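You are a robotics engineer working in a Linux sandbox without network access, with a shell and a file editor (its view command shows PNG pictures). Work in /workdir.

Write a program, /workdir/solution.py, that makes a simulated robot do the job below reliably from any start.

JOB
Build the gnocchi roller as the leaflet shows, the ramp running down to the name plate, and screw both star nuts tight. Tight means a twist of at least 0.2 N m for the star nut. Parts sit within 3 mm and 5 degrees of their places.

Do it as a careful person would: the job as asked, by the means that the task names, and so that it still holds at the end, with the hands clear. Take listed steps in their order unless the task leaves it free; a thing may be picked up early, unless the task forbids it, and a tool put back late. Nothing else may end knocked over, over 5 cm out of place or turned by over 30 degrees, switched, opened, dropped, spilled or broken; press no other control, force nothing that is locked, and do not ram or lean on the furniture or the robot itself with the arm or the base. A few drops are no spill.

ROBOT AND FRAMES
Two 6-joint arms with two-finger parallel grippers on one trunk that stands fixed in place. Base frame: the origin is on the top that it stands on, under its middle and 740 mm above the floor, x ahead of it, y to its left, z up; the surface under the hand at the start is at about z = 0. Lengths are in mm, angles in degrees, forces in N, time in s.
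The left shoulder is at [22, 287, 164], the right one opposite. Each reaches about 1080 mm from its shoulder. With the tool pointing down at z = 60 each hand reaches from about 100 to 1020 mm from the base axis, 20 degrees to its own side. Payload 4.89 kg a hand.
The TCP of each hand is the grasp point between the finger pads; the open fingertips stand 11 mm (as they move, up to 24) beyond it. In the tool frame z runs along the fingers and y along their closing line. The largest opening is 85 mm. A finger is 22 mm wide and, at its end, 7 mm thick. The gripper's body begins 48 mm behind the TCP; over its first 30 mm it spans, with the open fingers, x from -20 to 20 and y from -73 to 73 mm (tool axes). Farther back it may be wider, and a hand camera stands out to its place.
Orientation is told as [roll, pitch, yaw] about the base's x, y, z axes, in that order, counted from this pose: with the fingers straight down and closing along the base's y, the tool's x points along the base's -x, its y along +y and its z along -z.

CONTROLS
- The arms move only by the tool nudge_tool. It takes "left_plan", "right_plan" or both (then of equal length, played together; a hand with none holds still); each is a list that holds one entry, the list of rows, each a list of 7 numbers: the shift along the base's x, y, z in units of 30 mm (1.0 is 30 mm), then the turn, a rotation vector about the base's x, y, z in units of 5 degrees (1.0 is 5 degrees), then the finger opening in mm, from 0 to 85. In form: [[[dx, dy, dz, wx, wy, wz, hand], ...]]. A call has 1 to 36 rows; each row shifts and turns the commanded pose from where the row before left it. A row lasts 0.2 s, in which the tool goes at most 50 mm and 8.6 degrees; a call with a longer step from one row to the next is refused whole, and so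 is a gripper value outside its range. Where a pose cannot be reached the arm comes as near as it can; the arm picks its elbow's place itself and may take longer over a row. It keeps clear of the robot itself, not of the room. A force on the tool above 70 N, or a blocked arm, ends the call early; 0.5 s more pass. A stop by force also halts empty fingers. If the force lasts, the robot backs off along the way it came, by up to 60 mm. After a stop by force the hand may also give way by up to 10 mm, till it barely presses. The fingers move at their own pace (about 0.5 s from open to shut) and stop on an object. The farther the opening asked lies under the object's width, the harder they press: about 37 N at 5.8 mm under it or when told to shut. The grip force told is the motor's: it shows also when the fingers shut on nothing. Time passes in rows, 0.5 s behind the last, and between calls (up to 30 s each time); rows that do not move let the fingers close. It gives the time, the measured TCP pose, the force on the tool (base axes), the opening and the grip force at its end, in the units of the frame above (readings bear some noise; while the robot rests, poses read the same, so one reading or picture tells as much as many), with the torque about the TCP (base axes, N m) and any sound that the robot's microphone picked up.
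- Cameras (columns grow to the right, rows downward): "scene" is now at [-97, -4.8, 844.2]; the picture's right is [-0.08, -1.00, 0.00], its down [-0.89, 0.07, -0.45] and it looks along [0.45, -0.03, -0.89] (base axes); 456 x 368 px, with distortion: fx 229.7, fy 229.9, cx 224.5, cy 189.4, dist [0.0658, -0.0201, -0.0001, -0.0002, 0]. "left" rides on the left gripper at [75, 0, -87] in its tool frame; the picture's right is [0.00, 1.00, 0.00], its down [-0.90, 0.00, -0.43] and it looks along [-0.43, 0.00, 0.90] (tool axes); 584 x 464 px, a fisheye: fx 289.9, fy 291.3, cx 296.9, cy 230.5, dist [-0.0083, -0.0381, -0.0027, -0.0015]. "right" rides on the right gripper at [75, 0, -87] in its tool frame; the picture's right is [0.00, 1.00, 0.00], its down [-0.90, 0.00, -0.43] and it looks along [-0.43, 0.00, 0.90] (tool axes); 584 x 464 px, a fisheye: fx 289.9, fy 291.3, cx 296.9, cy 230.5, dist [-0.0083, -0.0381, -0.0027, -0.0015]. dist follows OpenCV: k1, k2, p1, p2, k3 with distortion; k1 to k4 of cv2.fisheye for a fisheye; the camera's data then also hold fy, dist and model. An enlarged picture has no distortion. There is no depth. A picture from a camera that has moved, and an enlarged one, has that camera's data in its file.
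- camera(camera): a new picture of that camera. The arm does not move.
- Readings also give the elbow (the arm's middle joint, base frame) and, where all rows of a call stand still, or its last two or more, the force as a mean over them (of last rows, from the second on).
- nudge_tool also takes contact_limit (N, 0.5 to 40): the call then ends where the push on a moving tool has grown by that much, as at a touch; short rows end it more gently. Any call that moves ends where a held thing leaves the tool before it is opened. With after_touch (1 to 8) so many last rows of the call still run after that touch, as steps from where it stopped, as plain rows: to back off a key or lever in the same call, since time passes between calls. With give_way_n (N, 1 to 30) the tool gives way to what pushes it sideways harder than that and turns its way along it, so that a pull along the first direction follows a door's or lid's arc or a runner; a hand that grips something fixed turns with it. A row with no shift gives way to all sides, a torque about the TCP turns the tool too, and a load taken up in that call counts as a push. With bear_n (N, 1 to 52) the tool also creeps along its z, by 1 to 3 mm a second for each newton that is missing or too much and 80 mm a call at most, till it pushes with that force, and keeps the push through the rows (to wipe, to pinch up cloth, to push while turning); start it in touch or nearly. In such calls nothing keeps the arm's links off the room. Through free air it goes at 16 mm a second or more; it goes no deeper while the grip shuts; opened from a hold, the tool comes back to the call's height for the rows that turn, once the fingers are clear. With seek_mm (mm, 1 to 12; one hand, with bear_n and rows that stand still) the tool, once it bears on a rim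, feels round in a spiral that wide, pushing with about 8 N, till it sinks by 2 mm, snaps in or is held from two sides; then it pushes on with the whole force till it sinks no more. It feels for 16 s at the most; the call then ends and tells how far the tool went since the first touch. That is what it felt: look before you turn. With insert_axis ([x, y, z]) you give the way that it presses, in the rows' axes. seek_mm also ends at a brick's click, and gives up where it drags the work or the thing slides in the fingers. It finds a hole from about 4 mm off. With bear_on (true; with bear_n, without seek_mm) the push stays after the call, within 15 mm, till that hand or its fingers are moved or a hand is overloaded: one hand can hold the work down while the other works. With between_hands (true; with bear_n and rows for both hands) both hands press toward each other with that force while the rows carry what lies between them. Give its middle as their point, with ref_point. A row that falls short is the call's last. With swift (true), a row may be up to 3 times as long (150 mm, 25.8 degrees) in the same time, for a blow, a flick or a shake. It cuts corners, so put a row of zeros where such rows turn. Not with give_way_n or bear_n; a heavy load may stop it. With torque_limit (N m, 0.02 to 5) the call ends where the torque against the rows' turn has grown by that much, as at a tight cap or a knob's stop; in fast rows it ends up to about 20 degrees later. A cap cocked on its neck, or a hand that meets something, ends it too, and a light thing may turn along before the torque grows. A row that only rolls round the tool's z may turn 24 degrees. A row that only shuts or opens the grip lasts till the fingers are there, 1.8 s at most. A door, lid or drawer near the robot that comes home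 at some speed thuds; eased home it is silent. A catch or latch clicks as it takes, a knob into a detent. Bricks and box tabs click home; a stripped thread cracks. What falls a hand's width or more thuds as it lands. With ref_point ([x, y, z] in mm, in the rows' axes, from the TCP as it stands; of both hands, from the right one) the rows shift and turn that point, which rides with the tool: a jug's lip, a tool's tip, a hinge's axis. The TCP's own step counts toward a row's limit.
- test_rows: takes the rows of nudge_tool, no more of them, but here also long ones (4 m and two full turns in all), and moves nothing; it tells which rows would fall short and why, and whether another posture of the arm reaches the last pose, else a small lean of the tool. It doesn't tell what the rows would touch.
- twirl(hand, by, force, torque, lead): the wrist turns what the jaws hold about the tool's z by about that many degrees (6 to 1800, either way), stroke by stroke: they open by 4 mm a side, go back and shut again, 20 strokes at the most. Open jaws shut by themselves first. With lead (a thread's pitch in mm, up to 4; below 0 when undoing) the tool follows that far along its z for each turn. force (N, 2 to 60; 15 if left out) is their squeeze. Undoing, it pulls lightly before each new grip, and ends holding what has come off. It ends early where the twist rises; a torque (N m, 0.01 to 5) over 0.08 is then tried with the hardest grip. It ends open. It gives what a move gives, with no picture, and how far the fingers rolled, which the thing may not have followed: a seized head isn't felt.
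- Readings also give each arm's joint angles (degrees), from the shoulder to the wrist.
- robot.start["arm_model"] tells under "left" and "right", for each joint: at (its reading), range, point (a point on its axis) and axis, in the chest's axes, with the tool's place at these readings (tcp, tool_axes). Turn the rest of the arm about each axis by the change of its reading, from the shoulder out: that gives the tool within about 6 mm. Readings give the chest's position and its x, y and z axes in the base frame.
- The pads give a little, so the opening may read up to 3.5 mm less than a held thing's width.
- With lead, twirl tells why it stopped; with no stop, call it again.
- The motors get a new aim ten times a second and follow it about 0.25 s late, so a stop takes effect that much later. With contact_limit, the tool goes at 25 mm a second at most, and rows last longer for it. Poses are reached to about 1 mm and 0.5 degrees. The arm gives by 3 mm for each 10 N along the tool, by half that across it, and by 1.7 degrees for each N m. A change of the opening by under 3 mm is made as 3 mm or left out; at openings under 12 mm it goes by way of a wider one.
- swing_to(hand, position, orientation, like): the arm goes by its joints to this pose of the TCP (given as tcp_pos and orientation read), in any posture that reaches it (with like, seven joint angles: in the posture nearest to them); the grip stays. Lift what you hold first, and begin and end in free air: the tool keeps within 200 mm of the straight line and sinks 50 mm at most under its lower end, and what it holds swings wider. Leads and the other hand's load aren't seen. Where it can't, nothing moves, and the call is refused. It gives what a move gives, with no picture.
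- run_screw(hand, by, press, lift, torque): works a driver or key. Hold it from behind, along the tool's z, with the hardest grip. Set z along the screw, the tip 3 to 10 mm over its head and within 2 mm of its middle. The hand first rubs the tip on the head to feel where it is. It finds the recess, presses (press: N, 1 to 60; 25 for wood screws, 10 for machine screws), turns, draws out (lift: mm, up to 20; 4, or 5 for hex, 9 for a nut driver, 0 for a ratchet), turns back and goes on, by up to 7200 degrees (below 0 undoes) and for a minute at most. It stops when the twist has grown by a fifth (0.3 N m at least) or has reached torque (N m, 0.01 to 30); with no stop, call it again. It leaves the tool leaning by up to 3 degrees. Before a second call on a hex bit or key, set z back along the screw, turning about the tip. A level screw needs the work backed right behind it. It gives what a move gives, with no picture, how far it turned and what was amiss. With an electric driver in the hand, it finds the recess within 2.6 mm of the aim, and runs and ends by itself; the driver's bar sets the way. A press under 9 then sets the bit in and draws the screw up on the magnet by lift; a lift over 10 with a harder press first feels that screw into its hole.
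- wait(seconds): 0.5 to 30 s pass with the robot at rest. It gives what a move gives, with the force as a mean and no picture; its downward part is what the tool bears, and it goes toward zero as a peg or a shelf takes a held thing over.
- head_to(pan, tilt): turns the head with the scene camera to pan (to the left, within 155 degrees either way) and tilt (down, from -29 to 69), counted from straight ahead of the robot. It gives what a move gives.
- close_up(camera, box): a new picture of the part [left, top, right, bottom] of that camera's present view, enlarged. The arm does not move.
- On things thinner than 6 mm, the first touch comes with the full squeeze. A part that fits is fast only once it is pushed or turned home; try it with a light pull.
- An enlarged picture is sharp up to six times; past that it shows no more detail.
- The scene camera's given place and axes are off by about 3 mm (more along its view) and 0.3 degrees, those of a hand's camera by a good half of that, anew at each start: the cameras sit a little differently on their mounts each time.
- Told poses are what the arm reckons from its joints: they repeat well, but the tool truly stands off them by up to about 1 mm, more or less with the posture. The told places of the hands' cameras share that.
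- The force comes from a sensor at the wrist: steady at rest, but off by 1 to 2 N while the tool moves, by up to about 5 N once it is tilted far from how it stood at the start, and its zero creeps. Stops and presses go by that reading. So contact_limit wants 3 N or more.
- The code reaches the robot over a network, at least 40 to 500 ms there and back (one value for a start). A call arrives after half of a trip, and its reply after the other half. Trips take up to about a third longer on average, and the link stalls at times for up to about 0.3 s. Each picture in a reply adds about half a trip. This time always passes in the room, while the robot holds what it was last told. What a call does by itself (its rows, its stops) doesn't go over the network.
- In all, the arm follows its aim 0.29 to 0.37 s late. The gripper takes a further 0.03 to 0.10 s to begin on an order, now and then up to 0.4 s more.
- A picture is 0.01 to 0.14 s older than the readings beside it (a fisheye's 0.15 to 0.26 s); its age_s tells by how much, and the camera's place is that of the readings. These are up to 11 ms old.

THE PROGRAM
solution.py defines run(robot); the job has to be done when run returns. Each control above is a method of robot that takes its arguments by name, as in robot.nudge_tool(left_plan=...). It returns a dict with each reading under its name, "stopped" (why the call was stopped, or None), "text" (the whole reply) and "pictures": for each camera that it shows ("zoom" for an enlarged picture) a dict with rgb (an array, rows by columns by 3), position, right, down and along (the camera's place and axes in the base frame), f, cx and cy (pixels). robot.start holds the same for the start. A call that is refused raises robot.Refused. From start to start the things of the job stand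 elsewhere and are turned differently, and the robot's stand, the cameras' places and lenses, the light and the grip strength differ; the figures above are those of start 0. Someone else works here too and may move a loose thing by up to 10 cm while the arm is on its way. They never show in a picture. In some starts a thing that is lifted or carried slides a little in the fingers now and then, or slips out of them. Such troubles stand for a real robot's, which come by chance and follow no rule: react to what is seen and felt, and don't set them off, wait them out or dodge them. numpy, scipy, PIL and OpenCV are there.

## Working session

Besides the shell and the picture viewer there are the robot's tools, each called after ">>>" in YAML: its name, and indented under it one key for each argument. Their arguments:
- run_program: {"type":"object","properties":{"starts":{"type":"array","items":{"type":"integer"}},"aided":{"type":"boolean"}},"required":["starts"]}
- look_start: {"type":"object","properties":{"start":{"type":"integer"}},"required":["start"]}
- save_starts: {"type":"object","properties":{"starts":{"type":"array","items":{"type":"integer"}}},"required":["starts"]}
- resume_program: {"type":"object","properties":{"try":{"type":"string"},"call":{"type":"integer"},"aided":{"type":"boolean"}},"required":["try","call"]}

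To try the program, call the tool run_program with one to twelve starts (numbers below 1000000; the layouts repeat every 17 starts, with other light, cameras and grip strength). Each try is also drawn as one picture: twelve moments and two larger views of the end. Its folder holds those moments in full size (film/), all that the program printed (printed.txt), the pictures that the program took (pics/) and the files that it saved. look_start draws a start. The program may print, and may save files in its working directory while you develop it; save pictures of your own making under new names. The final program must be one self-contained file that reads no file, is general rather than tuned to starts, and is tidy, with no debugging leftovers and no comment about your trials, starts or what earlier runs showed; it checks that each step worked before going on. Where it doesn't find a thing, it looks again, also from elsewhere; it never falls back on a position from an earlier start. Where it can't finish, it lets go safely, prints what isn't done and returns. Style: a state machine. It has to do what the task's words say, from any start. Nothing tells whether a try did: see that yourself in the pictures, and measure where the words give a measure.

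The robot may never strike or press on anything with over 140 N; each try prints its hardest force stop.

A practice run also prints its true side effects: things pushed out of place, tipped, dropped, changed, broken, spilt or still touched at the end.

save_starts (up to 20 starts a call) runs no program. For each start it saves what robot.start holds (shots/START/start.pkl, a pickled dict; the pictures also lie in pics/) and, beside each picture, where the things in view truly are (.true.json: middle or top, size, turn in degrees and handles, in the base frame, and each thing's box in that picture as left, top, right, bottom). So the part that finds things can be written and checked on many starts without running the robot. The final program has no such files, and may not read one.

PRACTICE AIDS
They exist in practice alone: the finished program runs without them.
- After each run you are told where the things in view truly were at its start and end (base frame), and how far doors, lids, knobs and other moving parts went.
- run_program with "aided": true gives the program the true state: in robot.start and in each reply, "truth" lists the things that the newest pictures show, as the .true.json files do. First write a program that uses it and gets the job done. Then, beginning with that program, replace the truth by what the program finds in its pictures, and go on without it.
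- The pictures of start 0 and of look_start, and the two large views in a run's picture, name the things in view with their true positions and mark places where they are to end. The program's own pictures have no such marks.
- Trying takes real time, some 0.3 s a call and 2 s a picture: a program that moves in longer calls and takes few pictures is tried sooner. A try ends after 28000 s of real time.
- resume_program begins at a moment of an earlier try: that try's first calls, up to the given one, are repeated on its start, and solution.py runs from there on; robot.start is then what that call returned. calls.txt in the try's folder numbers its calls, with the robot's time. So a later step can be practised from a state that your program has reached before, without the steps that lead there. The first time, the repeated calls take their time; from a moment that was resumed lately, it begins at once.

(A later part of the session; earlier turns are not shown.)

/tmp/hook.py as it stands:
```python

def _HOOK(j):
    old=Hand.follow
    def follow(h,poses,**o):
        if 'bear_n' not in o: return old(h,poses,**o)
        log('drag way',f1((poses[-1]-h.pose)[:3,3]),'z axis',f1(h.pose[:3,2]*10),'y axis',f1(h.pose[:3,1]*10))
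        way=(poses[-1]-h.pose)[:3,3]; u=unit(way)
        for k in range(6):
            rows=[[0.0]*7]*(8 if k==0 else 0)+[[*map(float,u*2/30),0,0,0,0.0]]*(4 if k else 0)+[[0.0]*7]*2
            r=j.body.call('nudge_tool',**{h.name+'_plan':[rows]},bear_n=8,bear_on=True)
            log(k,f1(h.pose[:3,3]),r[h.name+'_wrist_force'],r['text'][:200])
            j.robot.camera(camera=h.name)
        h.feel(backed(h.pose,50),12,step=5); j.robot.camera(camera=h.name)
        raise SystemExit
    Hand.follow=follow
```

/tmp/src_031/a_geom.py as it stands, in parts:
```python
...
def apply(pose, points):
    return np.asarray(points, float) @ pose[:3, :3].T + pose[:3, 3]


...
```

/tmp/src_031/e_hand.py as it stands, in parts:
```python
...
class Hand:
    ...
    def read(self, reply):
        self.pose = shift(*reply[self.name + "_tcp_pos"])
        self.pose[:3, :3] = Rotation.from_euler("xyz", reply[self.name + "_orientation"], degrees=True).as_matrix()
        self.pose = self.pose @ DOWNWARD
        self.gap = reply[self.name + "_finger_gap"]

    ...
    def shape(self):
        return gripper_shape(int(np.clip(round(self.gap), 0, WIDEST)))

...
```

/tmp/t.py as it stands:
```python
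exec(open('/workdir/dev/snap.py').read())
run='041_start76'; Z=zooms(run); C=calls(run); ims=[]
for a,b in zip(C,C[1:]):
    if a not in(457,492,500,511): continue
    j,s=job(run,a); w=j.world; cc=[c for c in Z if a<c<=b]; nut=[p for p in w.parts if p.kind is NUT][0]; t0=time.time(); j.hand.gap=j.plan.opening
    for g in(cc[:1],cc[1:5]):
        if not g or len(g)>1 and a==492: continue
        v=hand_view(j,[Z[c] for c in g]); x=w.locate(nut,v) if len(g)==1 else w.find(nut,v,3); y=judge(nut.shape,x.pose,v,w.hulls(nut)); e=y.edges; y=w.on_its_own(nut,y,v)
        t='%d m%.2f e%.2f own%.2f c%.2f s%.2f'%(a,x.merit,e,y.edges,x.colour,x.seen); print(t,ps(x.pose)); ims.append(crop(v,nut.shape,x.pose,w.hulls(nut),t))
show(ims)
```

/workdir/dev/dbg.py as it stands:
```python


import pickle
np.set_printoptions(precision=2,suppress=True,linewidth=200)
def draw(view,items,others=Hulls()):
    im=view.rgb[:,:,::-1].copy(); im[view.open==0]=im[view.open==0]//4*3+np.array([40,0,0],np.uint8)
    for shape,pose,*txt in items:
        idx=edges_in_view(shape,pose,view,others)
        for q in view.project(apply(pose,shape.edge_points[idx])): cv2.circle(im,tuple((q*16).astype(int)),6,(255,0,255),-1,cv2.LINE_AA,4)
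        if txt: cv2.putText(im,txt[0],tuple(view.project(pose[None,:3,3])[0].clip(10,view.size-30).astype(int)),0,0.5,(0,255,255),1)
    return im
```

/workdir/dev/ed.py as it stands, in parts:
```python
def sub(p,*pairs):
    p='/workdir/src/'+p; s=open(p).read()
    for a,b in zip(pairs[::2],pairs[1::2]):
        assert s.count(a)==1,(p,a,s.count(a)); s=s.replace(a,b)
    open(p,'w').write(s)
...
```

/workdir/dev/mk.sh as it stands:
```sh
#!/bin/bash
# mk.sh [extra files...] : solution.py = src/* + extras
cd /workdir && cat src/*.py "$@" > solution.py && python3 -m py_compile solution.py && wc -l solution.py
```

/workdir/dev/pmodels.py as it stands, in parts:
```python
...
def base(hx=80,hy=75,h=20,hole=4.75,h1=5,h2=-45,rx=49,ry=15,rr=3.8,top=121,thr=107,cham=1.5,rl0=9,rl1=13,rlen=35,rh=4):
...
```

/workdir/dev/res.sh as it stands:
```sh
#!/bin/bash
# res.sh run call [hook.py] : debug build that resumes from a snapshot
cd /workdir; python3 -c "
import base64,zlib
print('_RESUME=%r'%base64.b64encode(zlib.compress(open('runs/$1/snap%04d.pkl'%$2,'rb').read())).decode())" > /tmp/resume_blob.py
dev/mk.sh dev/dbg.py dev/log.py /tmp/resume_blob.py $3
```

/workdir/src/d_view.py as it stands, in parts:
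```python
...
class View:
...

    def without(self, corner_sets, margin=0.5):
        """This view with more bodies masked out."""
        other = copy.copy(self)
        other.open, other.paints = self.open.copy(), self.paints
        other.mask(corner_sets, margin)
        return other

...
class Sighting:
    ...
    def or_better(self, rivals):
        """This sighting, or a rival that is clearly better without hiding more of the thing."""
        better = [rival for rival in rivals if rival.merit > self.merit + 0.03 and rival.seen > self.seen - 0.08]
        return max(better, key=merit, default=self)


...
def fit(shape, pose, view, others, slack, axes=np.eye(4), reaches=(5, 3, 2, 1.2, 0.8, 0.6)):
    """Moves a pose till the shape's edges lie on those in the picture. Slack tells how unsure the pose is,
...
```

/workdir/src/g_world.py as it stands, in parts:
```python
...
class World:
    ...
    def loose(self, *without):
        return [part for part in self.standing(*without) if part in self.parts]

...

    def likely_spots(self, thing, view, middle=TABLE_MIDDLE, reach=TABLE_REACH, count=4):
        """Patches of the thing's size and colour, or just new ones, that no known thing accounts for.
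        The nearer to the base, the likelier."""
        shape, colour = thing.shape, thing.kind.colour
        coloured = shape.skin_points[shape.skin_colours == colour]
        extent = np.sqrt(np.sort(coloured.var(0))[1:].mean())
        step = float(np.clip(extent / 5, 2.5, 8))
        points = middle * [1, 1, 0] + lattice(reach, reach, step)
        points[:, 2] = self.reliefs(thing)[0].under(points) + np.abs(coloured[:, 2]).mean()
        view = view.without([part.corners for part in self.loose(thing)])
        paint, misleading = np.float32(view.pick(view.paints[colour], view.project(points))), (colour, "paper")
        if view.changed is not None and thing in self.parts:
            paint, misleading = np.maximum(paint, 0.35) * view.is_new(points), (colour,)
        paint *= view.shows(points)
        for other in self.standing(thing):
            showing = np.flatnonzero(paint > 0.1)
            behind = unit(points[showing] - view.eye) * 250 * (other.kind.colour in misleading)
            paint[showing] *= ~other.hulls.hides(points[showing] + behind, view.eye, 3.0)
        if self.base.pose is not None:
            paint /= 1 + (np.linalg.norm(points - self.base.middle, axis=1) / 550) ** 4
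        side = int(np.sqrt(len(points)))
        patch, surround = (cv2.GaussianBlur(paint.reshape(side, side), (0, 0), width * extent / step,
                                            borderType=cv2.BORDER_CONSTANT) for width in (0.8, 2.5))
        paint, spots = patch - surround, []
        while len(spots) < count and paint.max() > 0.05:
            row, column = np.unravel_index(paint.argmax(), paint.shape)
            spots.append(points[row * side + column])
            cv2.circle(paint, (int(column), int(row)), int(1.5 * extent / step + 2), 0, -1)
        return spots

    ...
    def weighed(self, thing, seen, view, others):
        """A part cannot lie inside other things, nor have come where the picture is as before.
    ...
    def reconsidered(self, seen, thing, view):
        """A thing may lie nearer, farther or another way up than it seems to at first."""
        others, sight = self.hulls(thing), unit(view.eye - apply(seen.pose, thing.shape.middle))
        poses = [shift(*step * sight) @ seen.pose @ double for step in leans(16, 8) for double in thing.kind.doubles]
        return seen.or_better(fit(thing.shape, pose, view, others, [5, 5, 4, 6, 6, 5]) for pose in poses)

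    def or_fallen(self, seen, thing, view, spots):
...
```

View /workdir/view/a.png

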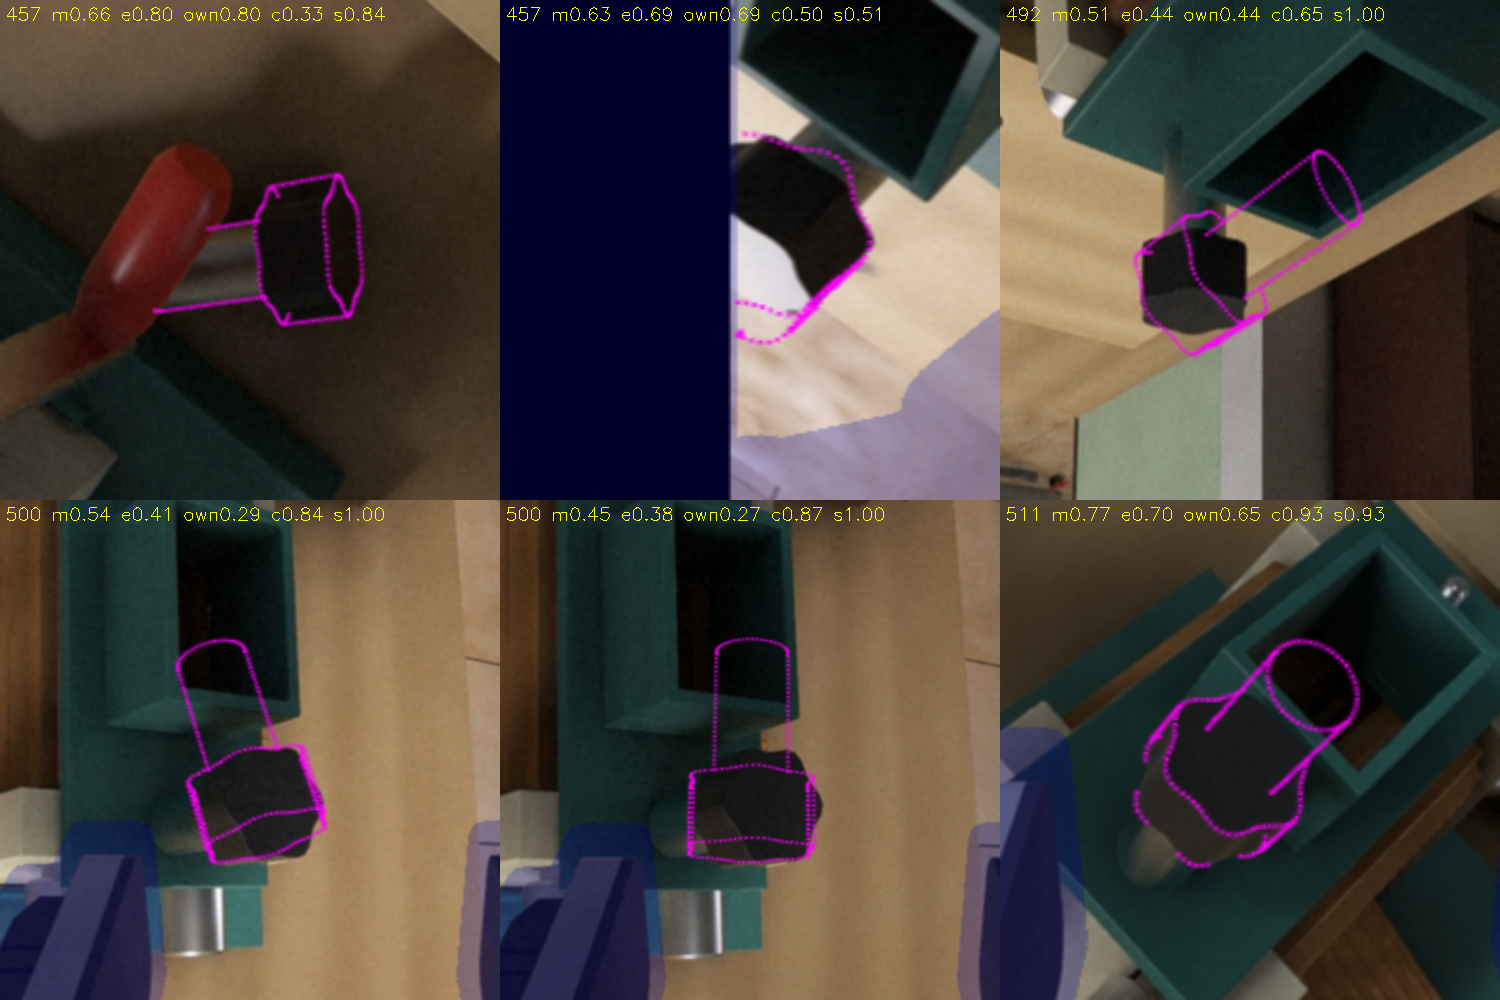

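```bash
cd /workdir && export OMP_NUM_THREADS=1 OPENBLAS_NUM_THREADS=1 && cat > /tmp/e.py <<'E'
exec(open('/workdir/dev/ed.py').read())
p='/workdir/src/g_world.py'; s=open(p).read()
a='view = view.without([part.corners for part in self.loose(thing)])'; assert s.count(a)==2
s=s.replace(a,'view = self.without_rivals(thing, view)'); open(p,'w').write(s)
sub('g_world.py','''    def likely_spots(self''','''    def without_rivals(self, thing, view):
        """The view with the other loose parts, and the mounted ones of the thing's kind, masked out."""
        twins = [apply(self.base.pose @ place, kind.shape.corners) for kind, place in self.mounted
                 if kind is thing.kind and self.base.pose is not None]
        return view.without(twins + [part.corners for part in self.loose(thing)], 1.5)

    def likely_spots(self''',
'''        return seen.or_better(fit(thing.shape, pose, view, others, [5, 5, 4, 6, 6, 5]) for pose in poses)
''','''        rivals = (fit(thing.shape, pose, view, others, [5, 5, 4, 6, 6, 5]) for pose in poses)
        return seen.or_better(self.weighed(thing, rival, view, others) for rival in rivals)
''')
sub('d_view.py','def without(self, corner_sets, margin=0.5):','def without(self, corner_sets, margin):')
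E
python3 /tmp/e.py; grep -n "without(" src/*.py dev/*.py | cut -c1-150; rm -f view/a.png; python3 /tmp/t.py; cat dev/t_stock.py
```

```text
src/d_view.py:120:    def without(self, corner_sets, margin):
src/g_world.py:142:        return view.without(twins + [part.corners for part in self.loose(thing)], 1.5)
src/g_world.py:229:            rest = judge(part.shape, seen.pose, view.without(strokes, 0.8), self.hulls(part))
src/g_world.py:374:            self.background = view.tone, view.without([part.corners for part in self.parts], 12).open
457 m0.66 e0.80 own0.80 c0.33 s0.84 [444.0 112.5 11.9] tilt91 yaw-42
457 m0.58 e0.58 own0.58 c0.57 s0.79 [440.7 114.3 21.6] tilt105 yaw124
492 m0.35 e0.28 own0.28 c0.50 s1.00 [411.8 -26.6 191.5] tilt177 yaw-53
500 m0.39 e0.40 own0.29 c0.63 s0.91 [419.9 8.6 143.9] tilt75 yaw-5
500 m0.42 e0.51 own0.51 c0.19 s0.66 [418.1 28.0 148.8] tilt180 yaw155
511 m0.40 e0.30 own0.22 c0.82 s0.94 [388.1 -16.1 172.4] tilt111 yaw21
# t_stock.py [patterns]: first stock-taking on the saved head views
exec(open('/workdir/dev/snap.py').read())
from multiprocessing import Pool
def head_view(run,call,s):
    Z=zooms(run); cs=[c for c in sorted(Z) if c<=call][-9:]; files=iter([Z[c] for c in cs])
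    st=dict(s['start']); st['pictures']={k:dict(p,rgb=np.zeros(p['rgb'],np.uint8)) for k,p in st['pictures'].items()}
    class R(Stub):
        start=st
        def close_up(s,**k): return {'pictures':{'zoom':pic(next(files))}}
    b=Body(R()); b.eye=s['eye']
    for c,(a,t) in zip((b.camera,*[h.camera for h in b.hands]),s['cams']): c.correction,c.table_tint=a,t
    for h in b.hands: h.pose=PARKS[h.name]
    return b.survey()
def first(run):
    for c in calls(run):
        s=pickle.load(open('/workdir/runs/%s/snap%04d.pkl'%(run,c),'rb'))
        if s['state'] in('CHOOSE','FIND') and s['plain']['calibrated']: return c,s
def one(run):
    c,s=first(run); v=head_view(run,c,s); w=World(); w.base.pose=s['things'][0][1]; t0=time.process_time(); w.take_stock(v)
    old=[(n,p) for n,p,_ in s['things'] if p is not None]
    out=[]
    for t in (w.leaflet,*w.boards,*w.parts):
        if t.pose is None: out.append(' -- '); continue
        same=any(n==t.kind.name and t.kind.apart(t.pose,p)<12 for n,p in old)
        out.append('%3.0f%s'%(100*t.clarity,' ' if same else '*'))
    cv2.imwrite('/tmp/stock_%s.jpg'%run,draw(v,[(t.shape,t.pose,'%s %.2f'%(t.kind.name,t.clarity)) for t in w.standing(w.mast)]))
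    return '%s %s %.0fs'%(run,''.join(out),time.process_time()-t0)
if __name__=='__main__':
    runs=[d.split('/')[-2] for p in (sys.argv[1:] or ['01[3459]*']) for d in sorted(glob.glob('/workdir/runs/%s/snap0000.pkl'%p))]
    runs=[r for r in runs if first(r)]
    print(' '*12+'leaf brd brd ramp fr  fr  pl  cr  hop nut nut push')
    with Pool(2) as P:
        for r in P.imap(one,runs): print(r,flush=True)
```

```bash
cd /workdir && export OMP_NUM_THREADS=1 OPENBLAS_NUM_THREADS=1 && python3 dev/t_stock.py '025*' '027*' '029*' '031*'
```

```text
            leaf brd brd ramp fr  fr  pl  cr  hop nut nut push
025_start52  76   0   0  92  70  73  72  75  71  71  77  73  29s
025_start53  76   0   0  86  87  84  71  78  81  76  82  72  32s
025_start54  72   0   0  84  66  62  60  76  86  84  78  79  30s
025_start55  82   0   0  93  82  79  78  79  87  85  82  76  27s
025_start56  75   0   0  91  71  77  80  67  87  72  84  82  32s
025_start57  77   0   0  94  76  77  84  77  90  73  77  79  30s
025_start58  83   0   0  89  74  73  78  67  83  72  76  71  29s
025_start59  80   0   0  92  74  72  78  79  86  80  67  79  28s
027_start20  72   0   0  93  73  68  78  70  87  83  79  79  31s
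027_start22  79   0   0  86  71  75  80  75  84  75  79  79  30s
027_start24  79   0   0  91  75  74  80  70  67  76  80  74  27s
027_start25  82   0   0  84  76  73  76  76  88  77  68  77  34s
027_start26  70   0   0  89  65  57  75  78  82  67  72  76  32s
027_start28  75   0   0  87  70  63  80  75  79  72  78  76  30s
027_start30  70   0   0  91  76  57  78  77  83  73  69  76  45s
027_start32  82   0   0  92  78  82  80  79  91  71  77  78  27s
029_start60  69   0   0  93  67  66  79  80  85  71  74  79  27s
029_start64  69   0   0  92  72  59  81  82  87  73  79  79  32s
029_start66  75   0   0  91  71  80  79  74  87  65  62  74  49s
029_start67  87   0   0  90  73  73  78  76  81  66  78  83  25s
029_start69  84   0   0  88  76  73  72  75  78  70  75  72  28s
029_start70  74   0   0  83  88  83  72  79  80  76  78  66  38s
029_start71  79   0   0  85  70  76  77  78  86  77  81  77  27s
029_start85  68   0   0  84  68  58  75  73  78  76  65  71  40s
031_start72  78   0   0  86  73  72  78  79  86  82  83  83  31s
031_start73  78   0   0  93  72  75  80  67  88  72  85  81  32s
031_start74  67   0   0  91  74  75  84  76  88  74  78  79  28s
031_start75  79   0   0  94  76  76  80  68  83  74  82  76  31s
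031_start76  83   0   0  84  74  66  77  77  86  76  65  80  35s
031_start77  71   0   0  88  69  55  79  82  85  72  78  77  31s
031_start80  75   0   0  88  77  66  79  79  80  68  74  76  27s
```

```bash
cd /workdir && dev/res.sh 031_start76 392
```

```text
2705 solution.py
```

>>> resume_program:
  try: "031_start76"
  call: 392

```text
start 76: the program ran to its end; ended at 1642 s after 205 calls; force stops 0; side effects: none; picture: runs/042_start76/film.png
truly, at the start (base frame, mm): gnocchi roller base middle [430.0, 20.0, 61.0], turned 90.0 degrees; ridged ramp middle [390.0, -180.0, 28.0], turned -90.0 degrees; side frame middle [380.0, -325.0, 59.0], turned 90.0 degrees; side frame middle [380.0, -255.0, 59.0], turned 90.0 degrees; plain roller middle [449.0, 228.0, 34.0], turned -179.0 degrees; crank roller middle [482.0, 321.0, 30.0], turned -179.0 degrees; hopper middle [504.0, -330.0, 33.0], turned 138.0 degrees; dough pusher middle [558.0, 151.0, 30.0], turned 0.0 degrees; star nut middle [573.0, -112.0, 11.0], turned 83.0 degrees; star nut middle [421.0, 181.0, 21.0], turned -87.0 degrees; side frame board middle [450.0, -250.0, 19.0], turned 90.0 degrees; roller board middle [488.0, 299.0, 10.0], turned 91.0 degrees; gnocchi roller leaflet middle [184.0, -45.0, 133.0], turned 87.0 degrees
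truly, at the end (base frame, mm): gnocchi roller base middle [430.0, 20.0, 61.0], turned 90.0 degrees; ridged ramp middle [450.0, 21.0, 32.0], turned 90.0 degrees; side frame middle [415.0, 68.0, 63.0], turned 90.0 degrees; side frame middle [416.0, -29.0, 63.0], turned 90.0 degrees; plain roller middle [396.0, 20.0, 85.0], turned 90.0 degrees; crank roller middle [430.0, 44.0, 68.0], turned 90.0 degrees; hopper middle [415.0, 20.0, 122.0], turned 90.0 degrees; dough pusher middle [415.0, 20.0, 141.0], turned 90.0 degrees; star nut middle [415.0, -29.0, 131.0], turned 63.0 degrees; star nut middle [415.0, 69.0, 131.0], turned -167.0 degrees
The second star nut is in place.
Setback in CARRY: stopped in row 7 (left hand): the held thing left the tool; the commanded pose is now the measured one
The dough pusher is in place.
The gnocchi roller is built.
```

```bash
cd /workdir && d=$(ls -d runs/*_start76 | tail -1); echo $d; cut -c1-200 $d/log.txt | grep -v "^[A-Z_]* t=\|hold\|base d\|feel" | head -40; dev/mk.sh dev/dbg.py dev/log.py
```

```text
runs/042_start76
   shove left c8.3 [-61.1 22.2 0.0] True lean 15 [413.6 129.6 53.7]
   shove right c8.3 [-61.1 22.2 0.0] True lean 15 [413.6 129.6 53.7]
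   shove left c7.4 [-35.0 0.0 0.0] False lean 45 [469.8 121.2 31.5]
   shove right c41.7 [15.0 0.0 0.0] False lean 30 [376.3 127.2 32.6]
   shove left c6.7 [61.1 22.2 0.0] False lean 58 [380.8 128.4 29.7]
   shove right c9.3 [65.0 0.0 0.0] False lean 30 [373.4 127.2 32.9]
   see d001 star nut d [-23.3 -12.7 4.1 -16.8 -0.3 -12.9] m0.80 e0.78 c0.85 s0.76
  plan STAND left c69.8 w 26.2 open 44 44 lean 30>60 from [444.8 113.1 11.2] tilt89 yaw138 to [450.0 -210.7 16.4] tilt0 yaw0
   see d002 star nut d [-0.1 0.0 -0.1 -1.4 -0.5 -0.2] m0.77 e0.75 c0.82 s0.87
   see d003 star nut d [-0.7 0.3 0.5 5.3 6.3 0.9] m0.81 e0.84 c0.71 s0.83
   see d004 star nut d [1.0 -0.4 0.1 5.1 5.3 0.9] m0.90 e0.93 c0.84 s0.57
   shove left c5.5 [-26.8 22.5 0.0] False lean 45 [491.7 123.2 30.6]
   shove right c11.2 [32.9 12.0 0.0] True lean 15 [464.6 142.4 51.5]
   shove left c2.2 [-61.1 22.2 0.0] False lean 30 [498.8 127.0 31.7]
   shove right c11.2 [32.9 12.0 0.0] True lean 15 [464.6 142.4 51.5]
   shove left c35.2 [14.1 5.1 0.0] False lean 30 [417.4 126.7 30.2]
   shove right c35.1 [14.1 5.1 0.0] False lean 30 [415.7 126.1 31.7]
   see d005 star nut d [16.5 2.5 -7.1 6.3 -12.1 0.9] m0.81 e0.84 c0.74 s1.00
   see d006 star nut d [-0.3 -0.0 -0.0 2.2 4.4 0.8] m0.82 e0.85 c0.76 s1.00
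   shove left c1.1 [-61.1 -22.2 0.0] False lean 15 [450.2 173.7 29.2]
   shove right c1.0 [-61.1 -22.2 0.0] False lean 15 [454.0 174.8 29.3]
   shove left c2.5 [-65.0 0.0 0.0] False lean 30 [451.4 165.8 27.8]
   shove right c5.9 [-65.0 0.0 0.0] False lean 30 [453.7 165.8 30.3]
   shove left c2.3 [61.1 -22.2 0.0] False lean 30 [383.4 176.6 30.3]
   shove right c6.3 [61.1 -22.2 0.0] False lean 30 [376.2 169.3 29.9]
    ! nudge_tool row 14 (right hand): touch  [410.0 161.1 30.3] F [0.6 3.1 -1.3] T [-0.05, 0.11, -0.01] gap 0.0
   see d007 star nut d [24.8 12.8 0.4 8.2 14.6 2.3] m0.83 e0.85 c0.80 s1.00
  plan STAND left c117.2 w 26.2 open 34 44 lean 22>60 from [363.9 128.3 4.9] tilt81 yaw154 to [389.7 238.0 15.6] tilt0 yaw60
   see d008 star nut d [-1.7 -2.3 -0.4 -6.5 -10.9 -1.2] m0.77 e0.94 c0.36 s1.00
   see d009 star nut d [0.6 0.4 2.5 -0.8 -1.2 -0.1] m0.74 e0.94 c0.29 s1.00
  gap 26.0
    ! nudge_tool row 10 (left hand): touch  [392.5 257.3 60.6] F [-1.4 -1.2 0.8] T [0.17, -0.14, 0.18] gap 26.0
   see d012 star nut d [0.0 -0.6 -0.6 0.3 -0.6 3.6] m0.68 e0.93 c0.09 s0.87
  plan MOUNT left c1.1 w 26.2 open 44 44 lean 0>0 from [389.4 237.5 14.8] tilt0 yaw64 to [415.6 68.3 109.7] tilt0 yaw30
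   see d013 star nut d [1.3 -0.4 -0.1 -0.9 -0.1 0.3] m0.86 e0.87 c0.83 s1.00
   see d014 star nut d [-0.1 0.5 0.4 0.0 0.0 0.1] m0.81 e0.87 c0.66 s1.00
  gap 26.4
    ! nudge_tool row 6 (left hand): touch  [415.5 68.0 170.0] F [-0.6 -0.1 1.0] T [0.09, -0.06, 0.02] gap 26.4
    ! twirl  {'fingers rolled': 990.0, 'strokes': 7} [415.6 68.7 168.2] F [-1.4 -0.1 0.6] T [0.03, -0.22, -0.01] gap 38.7
   seated d019 True off [0.6 3.2 0.3] m0.83 s1.00 base [0.5 0.1 -0.7 -0.1 -0.4 -0.1]
2704 solution.py
```

>>> run_program:
  starts: [79,81,82,83,84,86,87,88]

```text
start 79: the program ran to its end; ended at 1045 s after 443 calls; force stops 0; side effects: none; picture: runs/043_start79/film.png
truly, at the start (base frame, mm): gnocchi roller base middle [468.0, 37.0, 61.0], turned 81.0 degrees; ridged ramp middle [390.0, -180.0, 28.0], turned -90.0 degrees; side frame middle [380.0, -325.0, 59.0], turned 90.0 degrees; side frame middle [380.0, -255.0, 59.0], turned 90.0 degrees; plain roller middle [413.0, 219.0, 34.0], turned 178.0 degrees; crank roller middle [451.0, 310.0, 30.0], turned 178.0 degrees; hopper middle [521.0, -296.0, 33.0], turned 34.0 degrees; dough pusher middle [545.0, 179.0, 46.0], turned 62.0 degrees; star nut middle [558.0, -182.0, 29.0], turned 32.0 degrees; star nut middle [544.0, 359.0, 37.0], turned 88.0 degrees; roller board middle [456.0, 287.0, 10.0], turned 88.0 degrees; side frame board middle [450.0, -250.0, 19.0], turned 90.0 degrees
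truly, at the end (base frame, mm): gnocchi roller base middle [467.0, 38.0, 61.0], turned 81.0 degrees; ridged ramp middle [487.0, 35.0, 32.0], turned 81.0 degrees; side frame middle [461.0, 89.0, 63.0], turned 81.0 degrees; side frame middle [444.0, -9.0, 63.0], turned 81.0 degrees; plain roller middle [434.0, 43.0, 85.0], turned -99.0 degrees; crank roller middle [478.0, 62.0, 68.0], turned 81.0 degrees; hopper middle [453.0, 40.0, 122.0], turned 81.0 degrees; dough pusher middle [452.0, 40.0, 141.0], turned 81.0 degrees; star nut middle [461.0, 88.0, 131.0], turned -3.0 degrees; star nut middle [445.0, -8.0, 131.0], turned -2.0 degrees
The ramp is in place.
The first side frame is in place.
The second side frame is in place.
The plain roller is in place.
The crank roller is in place.
The hopper is in place.
The first star nut is in place.
The second star nut is in place.
The dough pusher is in place.
The gnocchi roller is built.

start 81: the program ran to its end; ended at 1216 s after 486 calls; force stops 0; side effects: none; picture: runs/043_start81/film.png
truly, at the start (base frame, mm): gnocchi roller base middle [353.0, -15.0, 61.0], turned 138.0 degrees; ridged ramp middle [474.0, -205.0, 28.0], turned -45.0 degrees; side frame middle [569.0, -314.0, 59.0], turned 135.0 degrees; side frame middle [520.0, -265.0, 59.0], turned 135.0 degrees; plain roller middle [225.0, 89.0, 34.0], turned -127.0 degrees; crank roller middle [171.0, 171.0, 30.0], turned -127.0 degrees; hopper middle [651.0, -177.0, 33.0], turned 135.0 degrees; dough pusher middle [326.0, 163.0, 46.0], turned 54.0 degrees; star nut middle [573.0, -193.0, 29.0], turned 150.0 degrees; star nut middle [183.0, 275.0, 37.0], turned 143.0 degrees; gnocchi roller leaflet middle [179.0, -257.0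, 133.0], turned 131.0 degrees; side frame board middle [566.0, -212.0, 19.0], turned 135.0 degrees
truly, at the end (base frame, mm): gnocchi roller base middle [353.0, -15.0, 61.0], turned 138.0 degrees; ridged ramp middle [366.0, 0.0, 32.0], turned 138.0 degrees; side frame middle [307.0, 7.0, 63.0], turned 138.0 degrees; side frame middle [380.0, -59.0, 63.0], turned 138.0 degrees; plain roller middle [330.0, -38.0, 85.0], turned 138.0 degrees; crank roller middle [339.0, 8.0, 68.0], turned 138.0 degrees; hopper middle [344.0, -25.0, 122.0], turned 138.0 degrees; dough pusher middle [344.0, -25.0, 141.0], turned -42.0 degrees; star nut middle [306.0, 7.0, 131.0], turned 115.0 degrees; star nut middle [379.0, -59.0, 131.0], turned -4.0 degrees
The ramp is in place.
The first side frame is in place.
The second side frame is in place.
The plain roller is in place.
The crank roller is in place.
The hopper is in place.
The first star nut is in place.
Setback in GRASP: the fingers shut to 5 mm instead of 15
Setback in SET_DOWN: the part does not come to rest over its place
The second star nut is in place.
The dough pusher is in place.
The gnocchi roller is built.

start 82: the program ran to its end; ended at 1112 s after 493 calls; force stops 0; side effects: none; picture: runs/043_start82/film.png
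truly, at the start (base frame, mm): gnocchi roller base middle [437.0, 27.0, 61.0], turned 85.0 degrees; ridged ramp middle [390.0, -180.0, 28.0], turned -90.0 degrees; side frame middle [380.0, -325.0, 59.0], turned 90.0 degrees; side frame middle [380.0, -255.0, 59.0], turned 90.0 degrees; plain roller middle [375.0, 232.0, 34.0], turned 179.0 degrees; crank roller middle [412.0, 323.0, 30.0], turned 179.0 degrees; hopper middle [509.0, -319.0, 33.0], turned 74.0 degrees; dough pusher middle [432.0, 168.0, 30.0], turned -6.0 degrees; star nut middle [556.0, -193.0, 29.0], turned -127.0 degrees; star nut middle [499.0, 223.0, 29.0], turned 109.0 degrees; roller board middle [417.0, 301.0, 10.0], turned 89.0 degrees; side frame board middle [450.0, -250.0, 19.0], turned 90.0 degrees; gnocchi roller leaflet middle [158.0, 12.0, 133.0], turned 90.0 degrees
truly, at the end (base frame, mm): gnocchi roller base middle [436.0, 27.0, 61.0], turned 85.0 degrees; ridged ramp middle [456.0, 25.0, 32.0], turned 85.0 degrees; side frame middle [426.0, 76.0, 63.0], turned 85.0 degrees; side frame middle [417.0, -21.0, 63.0], turned 85.0 degrees; plain roller middle [403.0, 29.0, 85.0], turned 85.0 degrees; crank roller middle [446.0, 51.0, 68.0], turned 85.0 degrees; hopper middle [423.0, 28.0, 122.0], turned 85.0 degrees; dough pusher middle [423.0, 28.0, 141.0], turned -95.0 degrees; star nut middle [417.0, -21.0, 131.0], turned 13.0 degrees; star nut middle [426.0, 77.0, 131.0], turned -167.0 degrees
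The ramp is in place.
The first side frame is in place.
The second side frame is in place.
The plain roller is in place.
The crank roller is in place.
The hopper is in place.
The first star nut is in place.
The second star nut is in place.
The dough pusher is in place.
The gnocchi roller is built.

start 83: the program ran to its end; ended at 1179 s after 483 calls; force stops 0; side effects: none; picture: runs/043_start83/film.png
truly, at the start (base frame, mm): gnocchi roller base middle [430.0, 20.0, 61.0], turned 90.0 degrees; ridged ramp middle [393.0, -183.0, 28.0], turned -91.0 degrees; side frame middle [379.0, -328.0, 59.0], turned 89.0 degrees; side frame middle [381.0, -258.0, 59.0], turned 89.0 degrees; plain roller middle [373.0, 230.0, 34.0], turned 177.0 degrees; crank roller middle [412.0, 321.0, 30.0], turned 177.0 degrees; hopper middle [508.0, -327.0, 33.0], turned -100.0 degrees; dough pusher middle [422.0, 161.0, 30.0], turned 149.0 degrees; star nut middle [544.0, -169.0, 28.0], turned 100.0 degrees; star nut middle [560.0, 150.0, 12.0], turned -19.0 degrees; side frame board middle [451.0, -255.0, 19.0], turned 89.0 degrees; gnocchi roller leaflet middle [170.0, -62.0, 133.0], turned 92.0 degrees; roller board middle [416.0, 298.0, 10.0], turned 87.0 degrees
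truly, at the end (base frame, mm): gnocchi roller base middle [430.0, 20.0, 61.0], turned 90.0 degrees; ridged ramp middle [449.0, 21.0, 32.0], turned 90.0 degrees; side frame middle [415.0, 70.0, 63.0], turned 90.0 degrees; side frame middle [415.0, -29.0, 63.0], turned 90.0 degrees; plain roller middle [396.0, 20.0, 85.0], turned 90.0 degrees; crank roller middle [436.0, 45.0, 68.0], turned 90.0 degrees; hopper middle [415.0, 20.0, 122.0], turned -90.0 degrees; dough pusher middle [415.0, 20.0, 141.0], turned 91.0 degrees; star nut middle [414.0, 69.0, 131.0], turned 8.0 degrees; star nut middle [415.0, -29.0, 131.0], turned -174.0 degrees
The ramp is in place.
The first side frame is in place.
The second side frame is in place.
The plain roller is in place.
The crank roller is in place.
The hopper is in place.
The first star nut is in place.
The second star nut is in place.
The dough pusher is in place.
The gnocchi roller is built.

start 84: the program ran to its end; ended at 1111 s after 490 calls; force stops 0; side effects: none; picture: runs/043_start84/film.png
truly, at the start (base frame, mm): gnocchi roller base middle [445.0, 48.0, 61.0], turned 94.0 degrees; ridged ramp middle [390.0, -180.0, 28.0], turned -90.0 degrees; side frame middle [380.0, -325.0, 59.0], turned 90.0 degrees; side frame middle [380.0, -255.0, 59.0], turned 90.0 degrees; plain roller middle [400.0, 219.0, 34.0], turned 177.0 degrees; crank roller middle [439.0, 310.0, 30.0], turned 177.0 degrees; hopper middle [494.0, -324.0, 33.0], turned 108.0 degrees; dough pusher middle [546.0, 179.0, 46.0], turned 11.0 degrees; star nut middle [567.0, -230.0, 29.0], turned 100.0 degrees; star nut middle [532.0, 358.0, 37.0], turned 87.0 degrees; side frame board middle [450.0, -250.0, 19.0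], turned 90.0 degrees; roller board middle [443.0, 287.0, 10.0], turned 87.0 degrees; gnocchi roller leaflet middle [178.0, 55.0, 133.0], turned 90.0 degrees
truly, at the end (base frame, mm): gnocchi roller base middle [445.0, 48.0, 61.0], turned 94.0 degrees; ridged ramp middle [465.0, 49.0, 32.0], turned 94.0 degrees; side frame middle [427.0, 95.0, 63.0], turned 94.0 degrees; side frame middle [433.0, -2.0, 63.0], turned 94.0 degrees; plain roller middle [412.0, 46.0, 85.0], turned 94.0 degrees; crank roller middle [450.0, 74.0, 68.0], turned 94.0 degrees; hopper middle [430.0, 47.0, 122.0], turned 94.0 degrees; dough pusher middle [431.0, 48.0, 141.0], turned 94.0 degrees; star nut middle [426.0, 95.0, 131.0], turned -109.0 degrees; star nut middle [434.0, -2.0, 131.0], turned 132.0 degrees
The ramp is in place.
The first side frame is in place.
The second side frame is in place.
The plain roller is in place.
The crank roller is in place.
The hopper is in place.
The first star nut is in place.
Setback in GRASP: the fingers shut to 16 mm instead of 26
The second star nut is in place.
The dough pusher is in place.
The gnocchi roller is built.

start 86: the program ran to its end; ended at 1213 s after 520 calls; force stops 0; side effects: none; picture: runs/043_start86/film.png
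truly, at the start (base frame, mm): gnocchi roller base middle [430.0, 20.0, 61.0], turned 90.0 degrees; ridged ramp middle [390.0, -180.0, 28.0], turned -90.0 degrees; side frame middle [380.0, -325.0, 59.0], turned 90.0 degrees; side frame middle [380.0, -255.0, 59.0], turned 90.0 degrees; plain roller middle [426.0, 190.0, 34.0], turned -161.0 degrees; crank roller middle [428.0, 288.0, 30.0], turned -161.0 degrees; hopper middle [566.0, -288.0, 33.0], turned 21.0 degrees; dough pusher middle [554.0, 161.0, 30.0], turned 43.0 degrees; star nut middle [554.0, -150.0, 29.0], turned 117.0 degrees; star nut middle [495.0, 368.0, 37.0], turned 109.0 degrees; roller board middle [440.0, 269.0, 10.0], turned 109.0 degrees; side frame board middle [450.0, -250.0, 19.0], turned 90.0 degrees; gnocchi roller leaflet middle [161.0, 48.0, 133.0], turned 90.0 degrees
truly, at the end (base frame, mm): gnocchi roller base middle [430.0, 20.0, 61.0], turned 90.0 degrees; ridged ramp middle [449.0, 20.0, 32.0], turned 90.0 degrees; side frame middle [414.0, 69.0, 63.0], turned 89.0 degrees; side frame middle [414.0, -29.0, 63.0], turned 90.0 degrees; plain roller middle [396.0, 19.0, 85.0], turned -90.0 degrees; crank roller middle [437.0, 46.0, 68.0], turned 90.0 degrees; hopper middle [414.0, 20.0, 122.0], turned 88.0 degrees; dough pusher middle [414.0, 20.0, 141.0], turned 88.0 degrees; star nut middle [415.0, 69.0, 131.0], turned -110.0 degrees; star nut middle [414.0, -29.0, 131.0], turned 138.0 degrees
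Setback in CARRY: stopped in row 6 (right hand): the held thing left the tool; the commanded pose is now the measured one
The ramp is in place.
The first side frame is in place.
The second side frame is in place.
The plain roller is in place.
Setback in CARRY: stopped in row 4 (right hand): the held thing left the tool; the commanded pose is now the measured one
Setback in CARRY: stopped in row 7 (right hand): the held thing left the tool; the commanded pose is now the measured one
The crank roller is in place.
The hopper is in place.
The first star nut is in place.
The second star nut is in place.
The dough pusher is in place.
The gnocchi roller is built.

start 87: the program ran to its end; ended at 1124 s after 453 calls; force stops 0; side effects: none; picture: runs/043_start87/film.png
truly, at the start (base frame, mm): gnocchi roller base middle [364.0, 45.0, 61.0], turned 49.0 degrees; ridged ramp middle [148.0, -49.0, 28.0], turned -135.0 degrees; side frame middle [39.0, -145.0, 59.0], turned 45.0 degrees; side frame middle [88.0, -95.0, 59.0], turned 45.0 degrees; plain roller middle [424.0, 247.0, 34.0], turned 134.0 degrees; crank roller middle [514.0, 286.0, 30.0], turned 134.0 degrees; hopper middle [138.0, -248.0, 33.0], turned 41.0 degrees; dough pusher middle [519.0, 151.0, 46.0], turned 44.0 degrees; star nut middle [257.0, -146.0, 37.0], turned 45.0 degrees; star nut middle [615.0, 258.0, 37.0], turned 44.0 degrees; roller board middle [502.0, 267.0, 10.0], turned 44.0 degrees; gnocchi roller leaflet middle [184.0, 239.0, 133.0], turned 60.0 degrees
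truly, at the end (base frame, mm): gnocchi roller base middle [364.0, 44.0, 61.0], turned 49.0 degrees; ridged ramp middle [378.0, 32.0, 32.0], turned 49.0 degrees; side frame middle [384.0, 91.0, 63.0], turned 49.0 degrees; side frame middle [320.0, 17.0, 63.0], turned 49.0 degrees; plain roller middle [339.0, 67.0, 85.0], turned -131.0 degrees; crank roller middle [385.0, 60.0, 68.0], turned 49.0 degrees; hopper middle [353.0, 53.0, 122.0], turned 49.0 degrees; dough pusher middle [353.0, 54.0, 141.0], turned 49.0 degrees; star nut middle [320.0, 17.0, 131.0], turned 20.0 degrees; star nut middle [385.0, 91.0, 131.0], turned -146.0 degrees
The ramp is in place.
The first side frame is in place.
The second side frame is in place.
The plain roller is in place.
The crank roller is in place.
The hopper is in place.
The first star nut is in place.
Setback in GRASP: the fingers shut to 16 mm instead of 26
The second star nut is in place.
The dough pusher is in place.
The gnocchi roller is built.

start 88: the program ran to its end; ended at 1182 s after 469 calls; force stops 0; side effects: none; picture: runs/043_start88/film.png
truly, at the start (base frame, mm): gnocchi roller base middle [433.0, 53.0, 61.0], turned 91.0 degrees; ridged ramp middle [390.0, -180.0, 28.0], turned -90.0 degrees; side frame middle [380.0, -325.0, 59.0], turned 90.0 degrees; side frame middle [380.0, -255.0, 59.0], turned 90.0 degrees; plain roller middle [428.0, 223.0, 34.0], turned 174.0 degrees; crank roller middle [472.0, 311.0, 30.0], turned 174.0 degrees; hopper middle [522.0, -313.0, 33.0], turned 166.0 degrees; dough pusher middle [563.0, 211.0, 46.0], turned 84.0 degrees; star nut middle [549.0, -114.0, 11.0], turned 34.0 degrees; star nut middle [567.0, 354.0, 37.0], turned 84.0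 degrees; side frame board middle [450.0, -250.0, 19.0], turned 90.0 degrees; roller board middle [475.0, 288.0, 10.0], turned 84.0 degrees; gnocchi roller leaflet middle [170.0, -7.0, 133.0], turned 89.0 degrees
truly, at the end (base frame, mm): gnocchi roller base middle [433.0, 53.0, 61.0], turned 92.0 degrees; ridged ramp middle [453.0, 53.0, 32.0], turned 91.0 degrees; side frame middle [417.0, 101.0, 63.0], turned 91.0 degrees; side frame middle [420.0, 3.0, 63.0], turned 92.0 degrees; plain roller middle [400.0, 52.0, 85.0], turned 91.0 degrees; crank roller middle [440.0, 79.0, 68.0], turned 92.0 degrees; hopper middle [418.0, 53.0, 122.0], turned -88.0 degrees; dough pusher middle [419.0, 52.0, 141.0], turned 92.0 degrees; star nut middle [417.0, 101.0, 131.0], turned 74.0 degrees; star nut middle [420.0, 3.0, 131.0], turned 10.0 degrees
The ramp is in place.
The first side frame is in place.
The second side frame is in place.
The plain roller is in place.
The crank roller is in place.
The hopper is in place.
The first star nut is in place.
Setback in CARRY: stopped in row 6 (left hand): the held thing left the tool; the commanded pose is now the measured one
The second star nut is in place.
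The dough pusher is in place.
The gnocchi roller is built.
```

```bash
cd /workdir && ls src dev && wc -l src/*.py && awk 'length>120 {print FILENAME": "FNR}' src/*.py; cp -r src /tmp/src_043; ls runs | tail -12; cat dev/mk.sh; cat dev/lg.sh
```

```text
dev:
add_truth.py
col.pkl
common.py
dbg.py
dimfit.py
ed.py
ex1.py
ex2.py
ex3.py
fallsum.py
layouts.pkl
lg.sh
lib0.py
log.py
meas.py
mech.py
mk.sh
mont.py
pmodels.py
replay.py
res.sh
seatsum.py
slidesum.py
snap.py
stress.py
t10.py
t11.py
t7.py
t8.py
t9.py
t_arm.py
t_cal.py
t_casts.py
t_col.py
t_fall.py
t_find.py
t_mast.py
t_mem.py
t_plan.py
t_reach.py
t_real.py
t_review.py
t_seat.py
t_slide.py
t_stats.py
t_stock.py
truths.pkl
v_fall.py

src:
a_geom.py
b_shapes.py
c_arm.py
d_view.py
e_hand.py
f_kinds.py
g_world.py
h_plan.py
i_job.py
   306 src/a_geom.py
   124 src/b_shapes.py
   131 src/c_arm.py
   344 src/d_view.py
   140 src/e_hand.py
   187 src/f_kinds.py
   374 src/g_world.py
   350 src/h_plan.py
   607 src/i_job.py
  2563 total
031_start80
040_start76
041_start76
042_start76
043_start79
043_start81
043_start82
043_start83
043_start84
043_start86
043_start87
043_start88
#!/bin/bash
# mk.sh [extra files...] : solution.py = src/* + extras
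cd /workdir && cat src/*.py "$@" > solution.py && python3 -m py_compile solution.py && wc -l solution.py
#!/bin/bash
# lg.sh run from-pattern count
sed -e "s/{'stopped in row.*} \[/[/" -e 's/the force on the tool changed by as much as was asked[^[]*/touch /' /workdir/runs/$1/log.txt | grep -v "missing \[\]" | sed -n "/$2/,\$p" | head -n ${3:-40} | cut -c1-190
```

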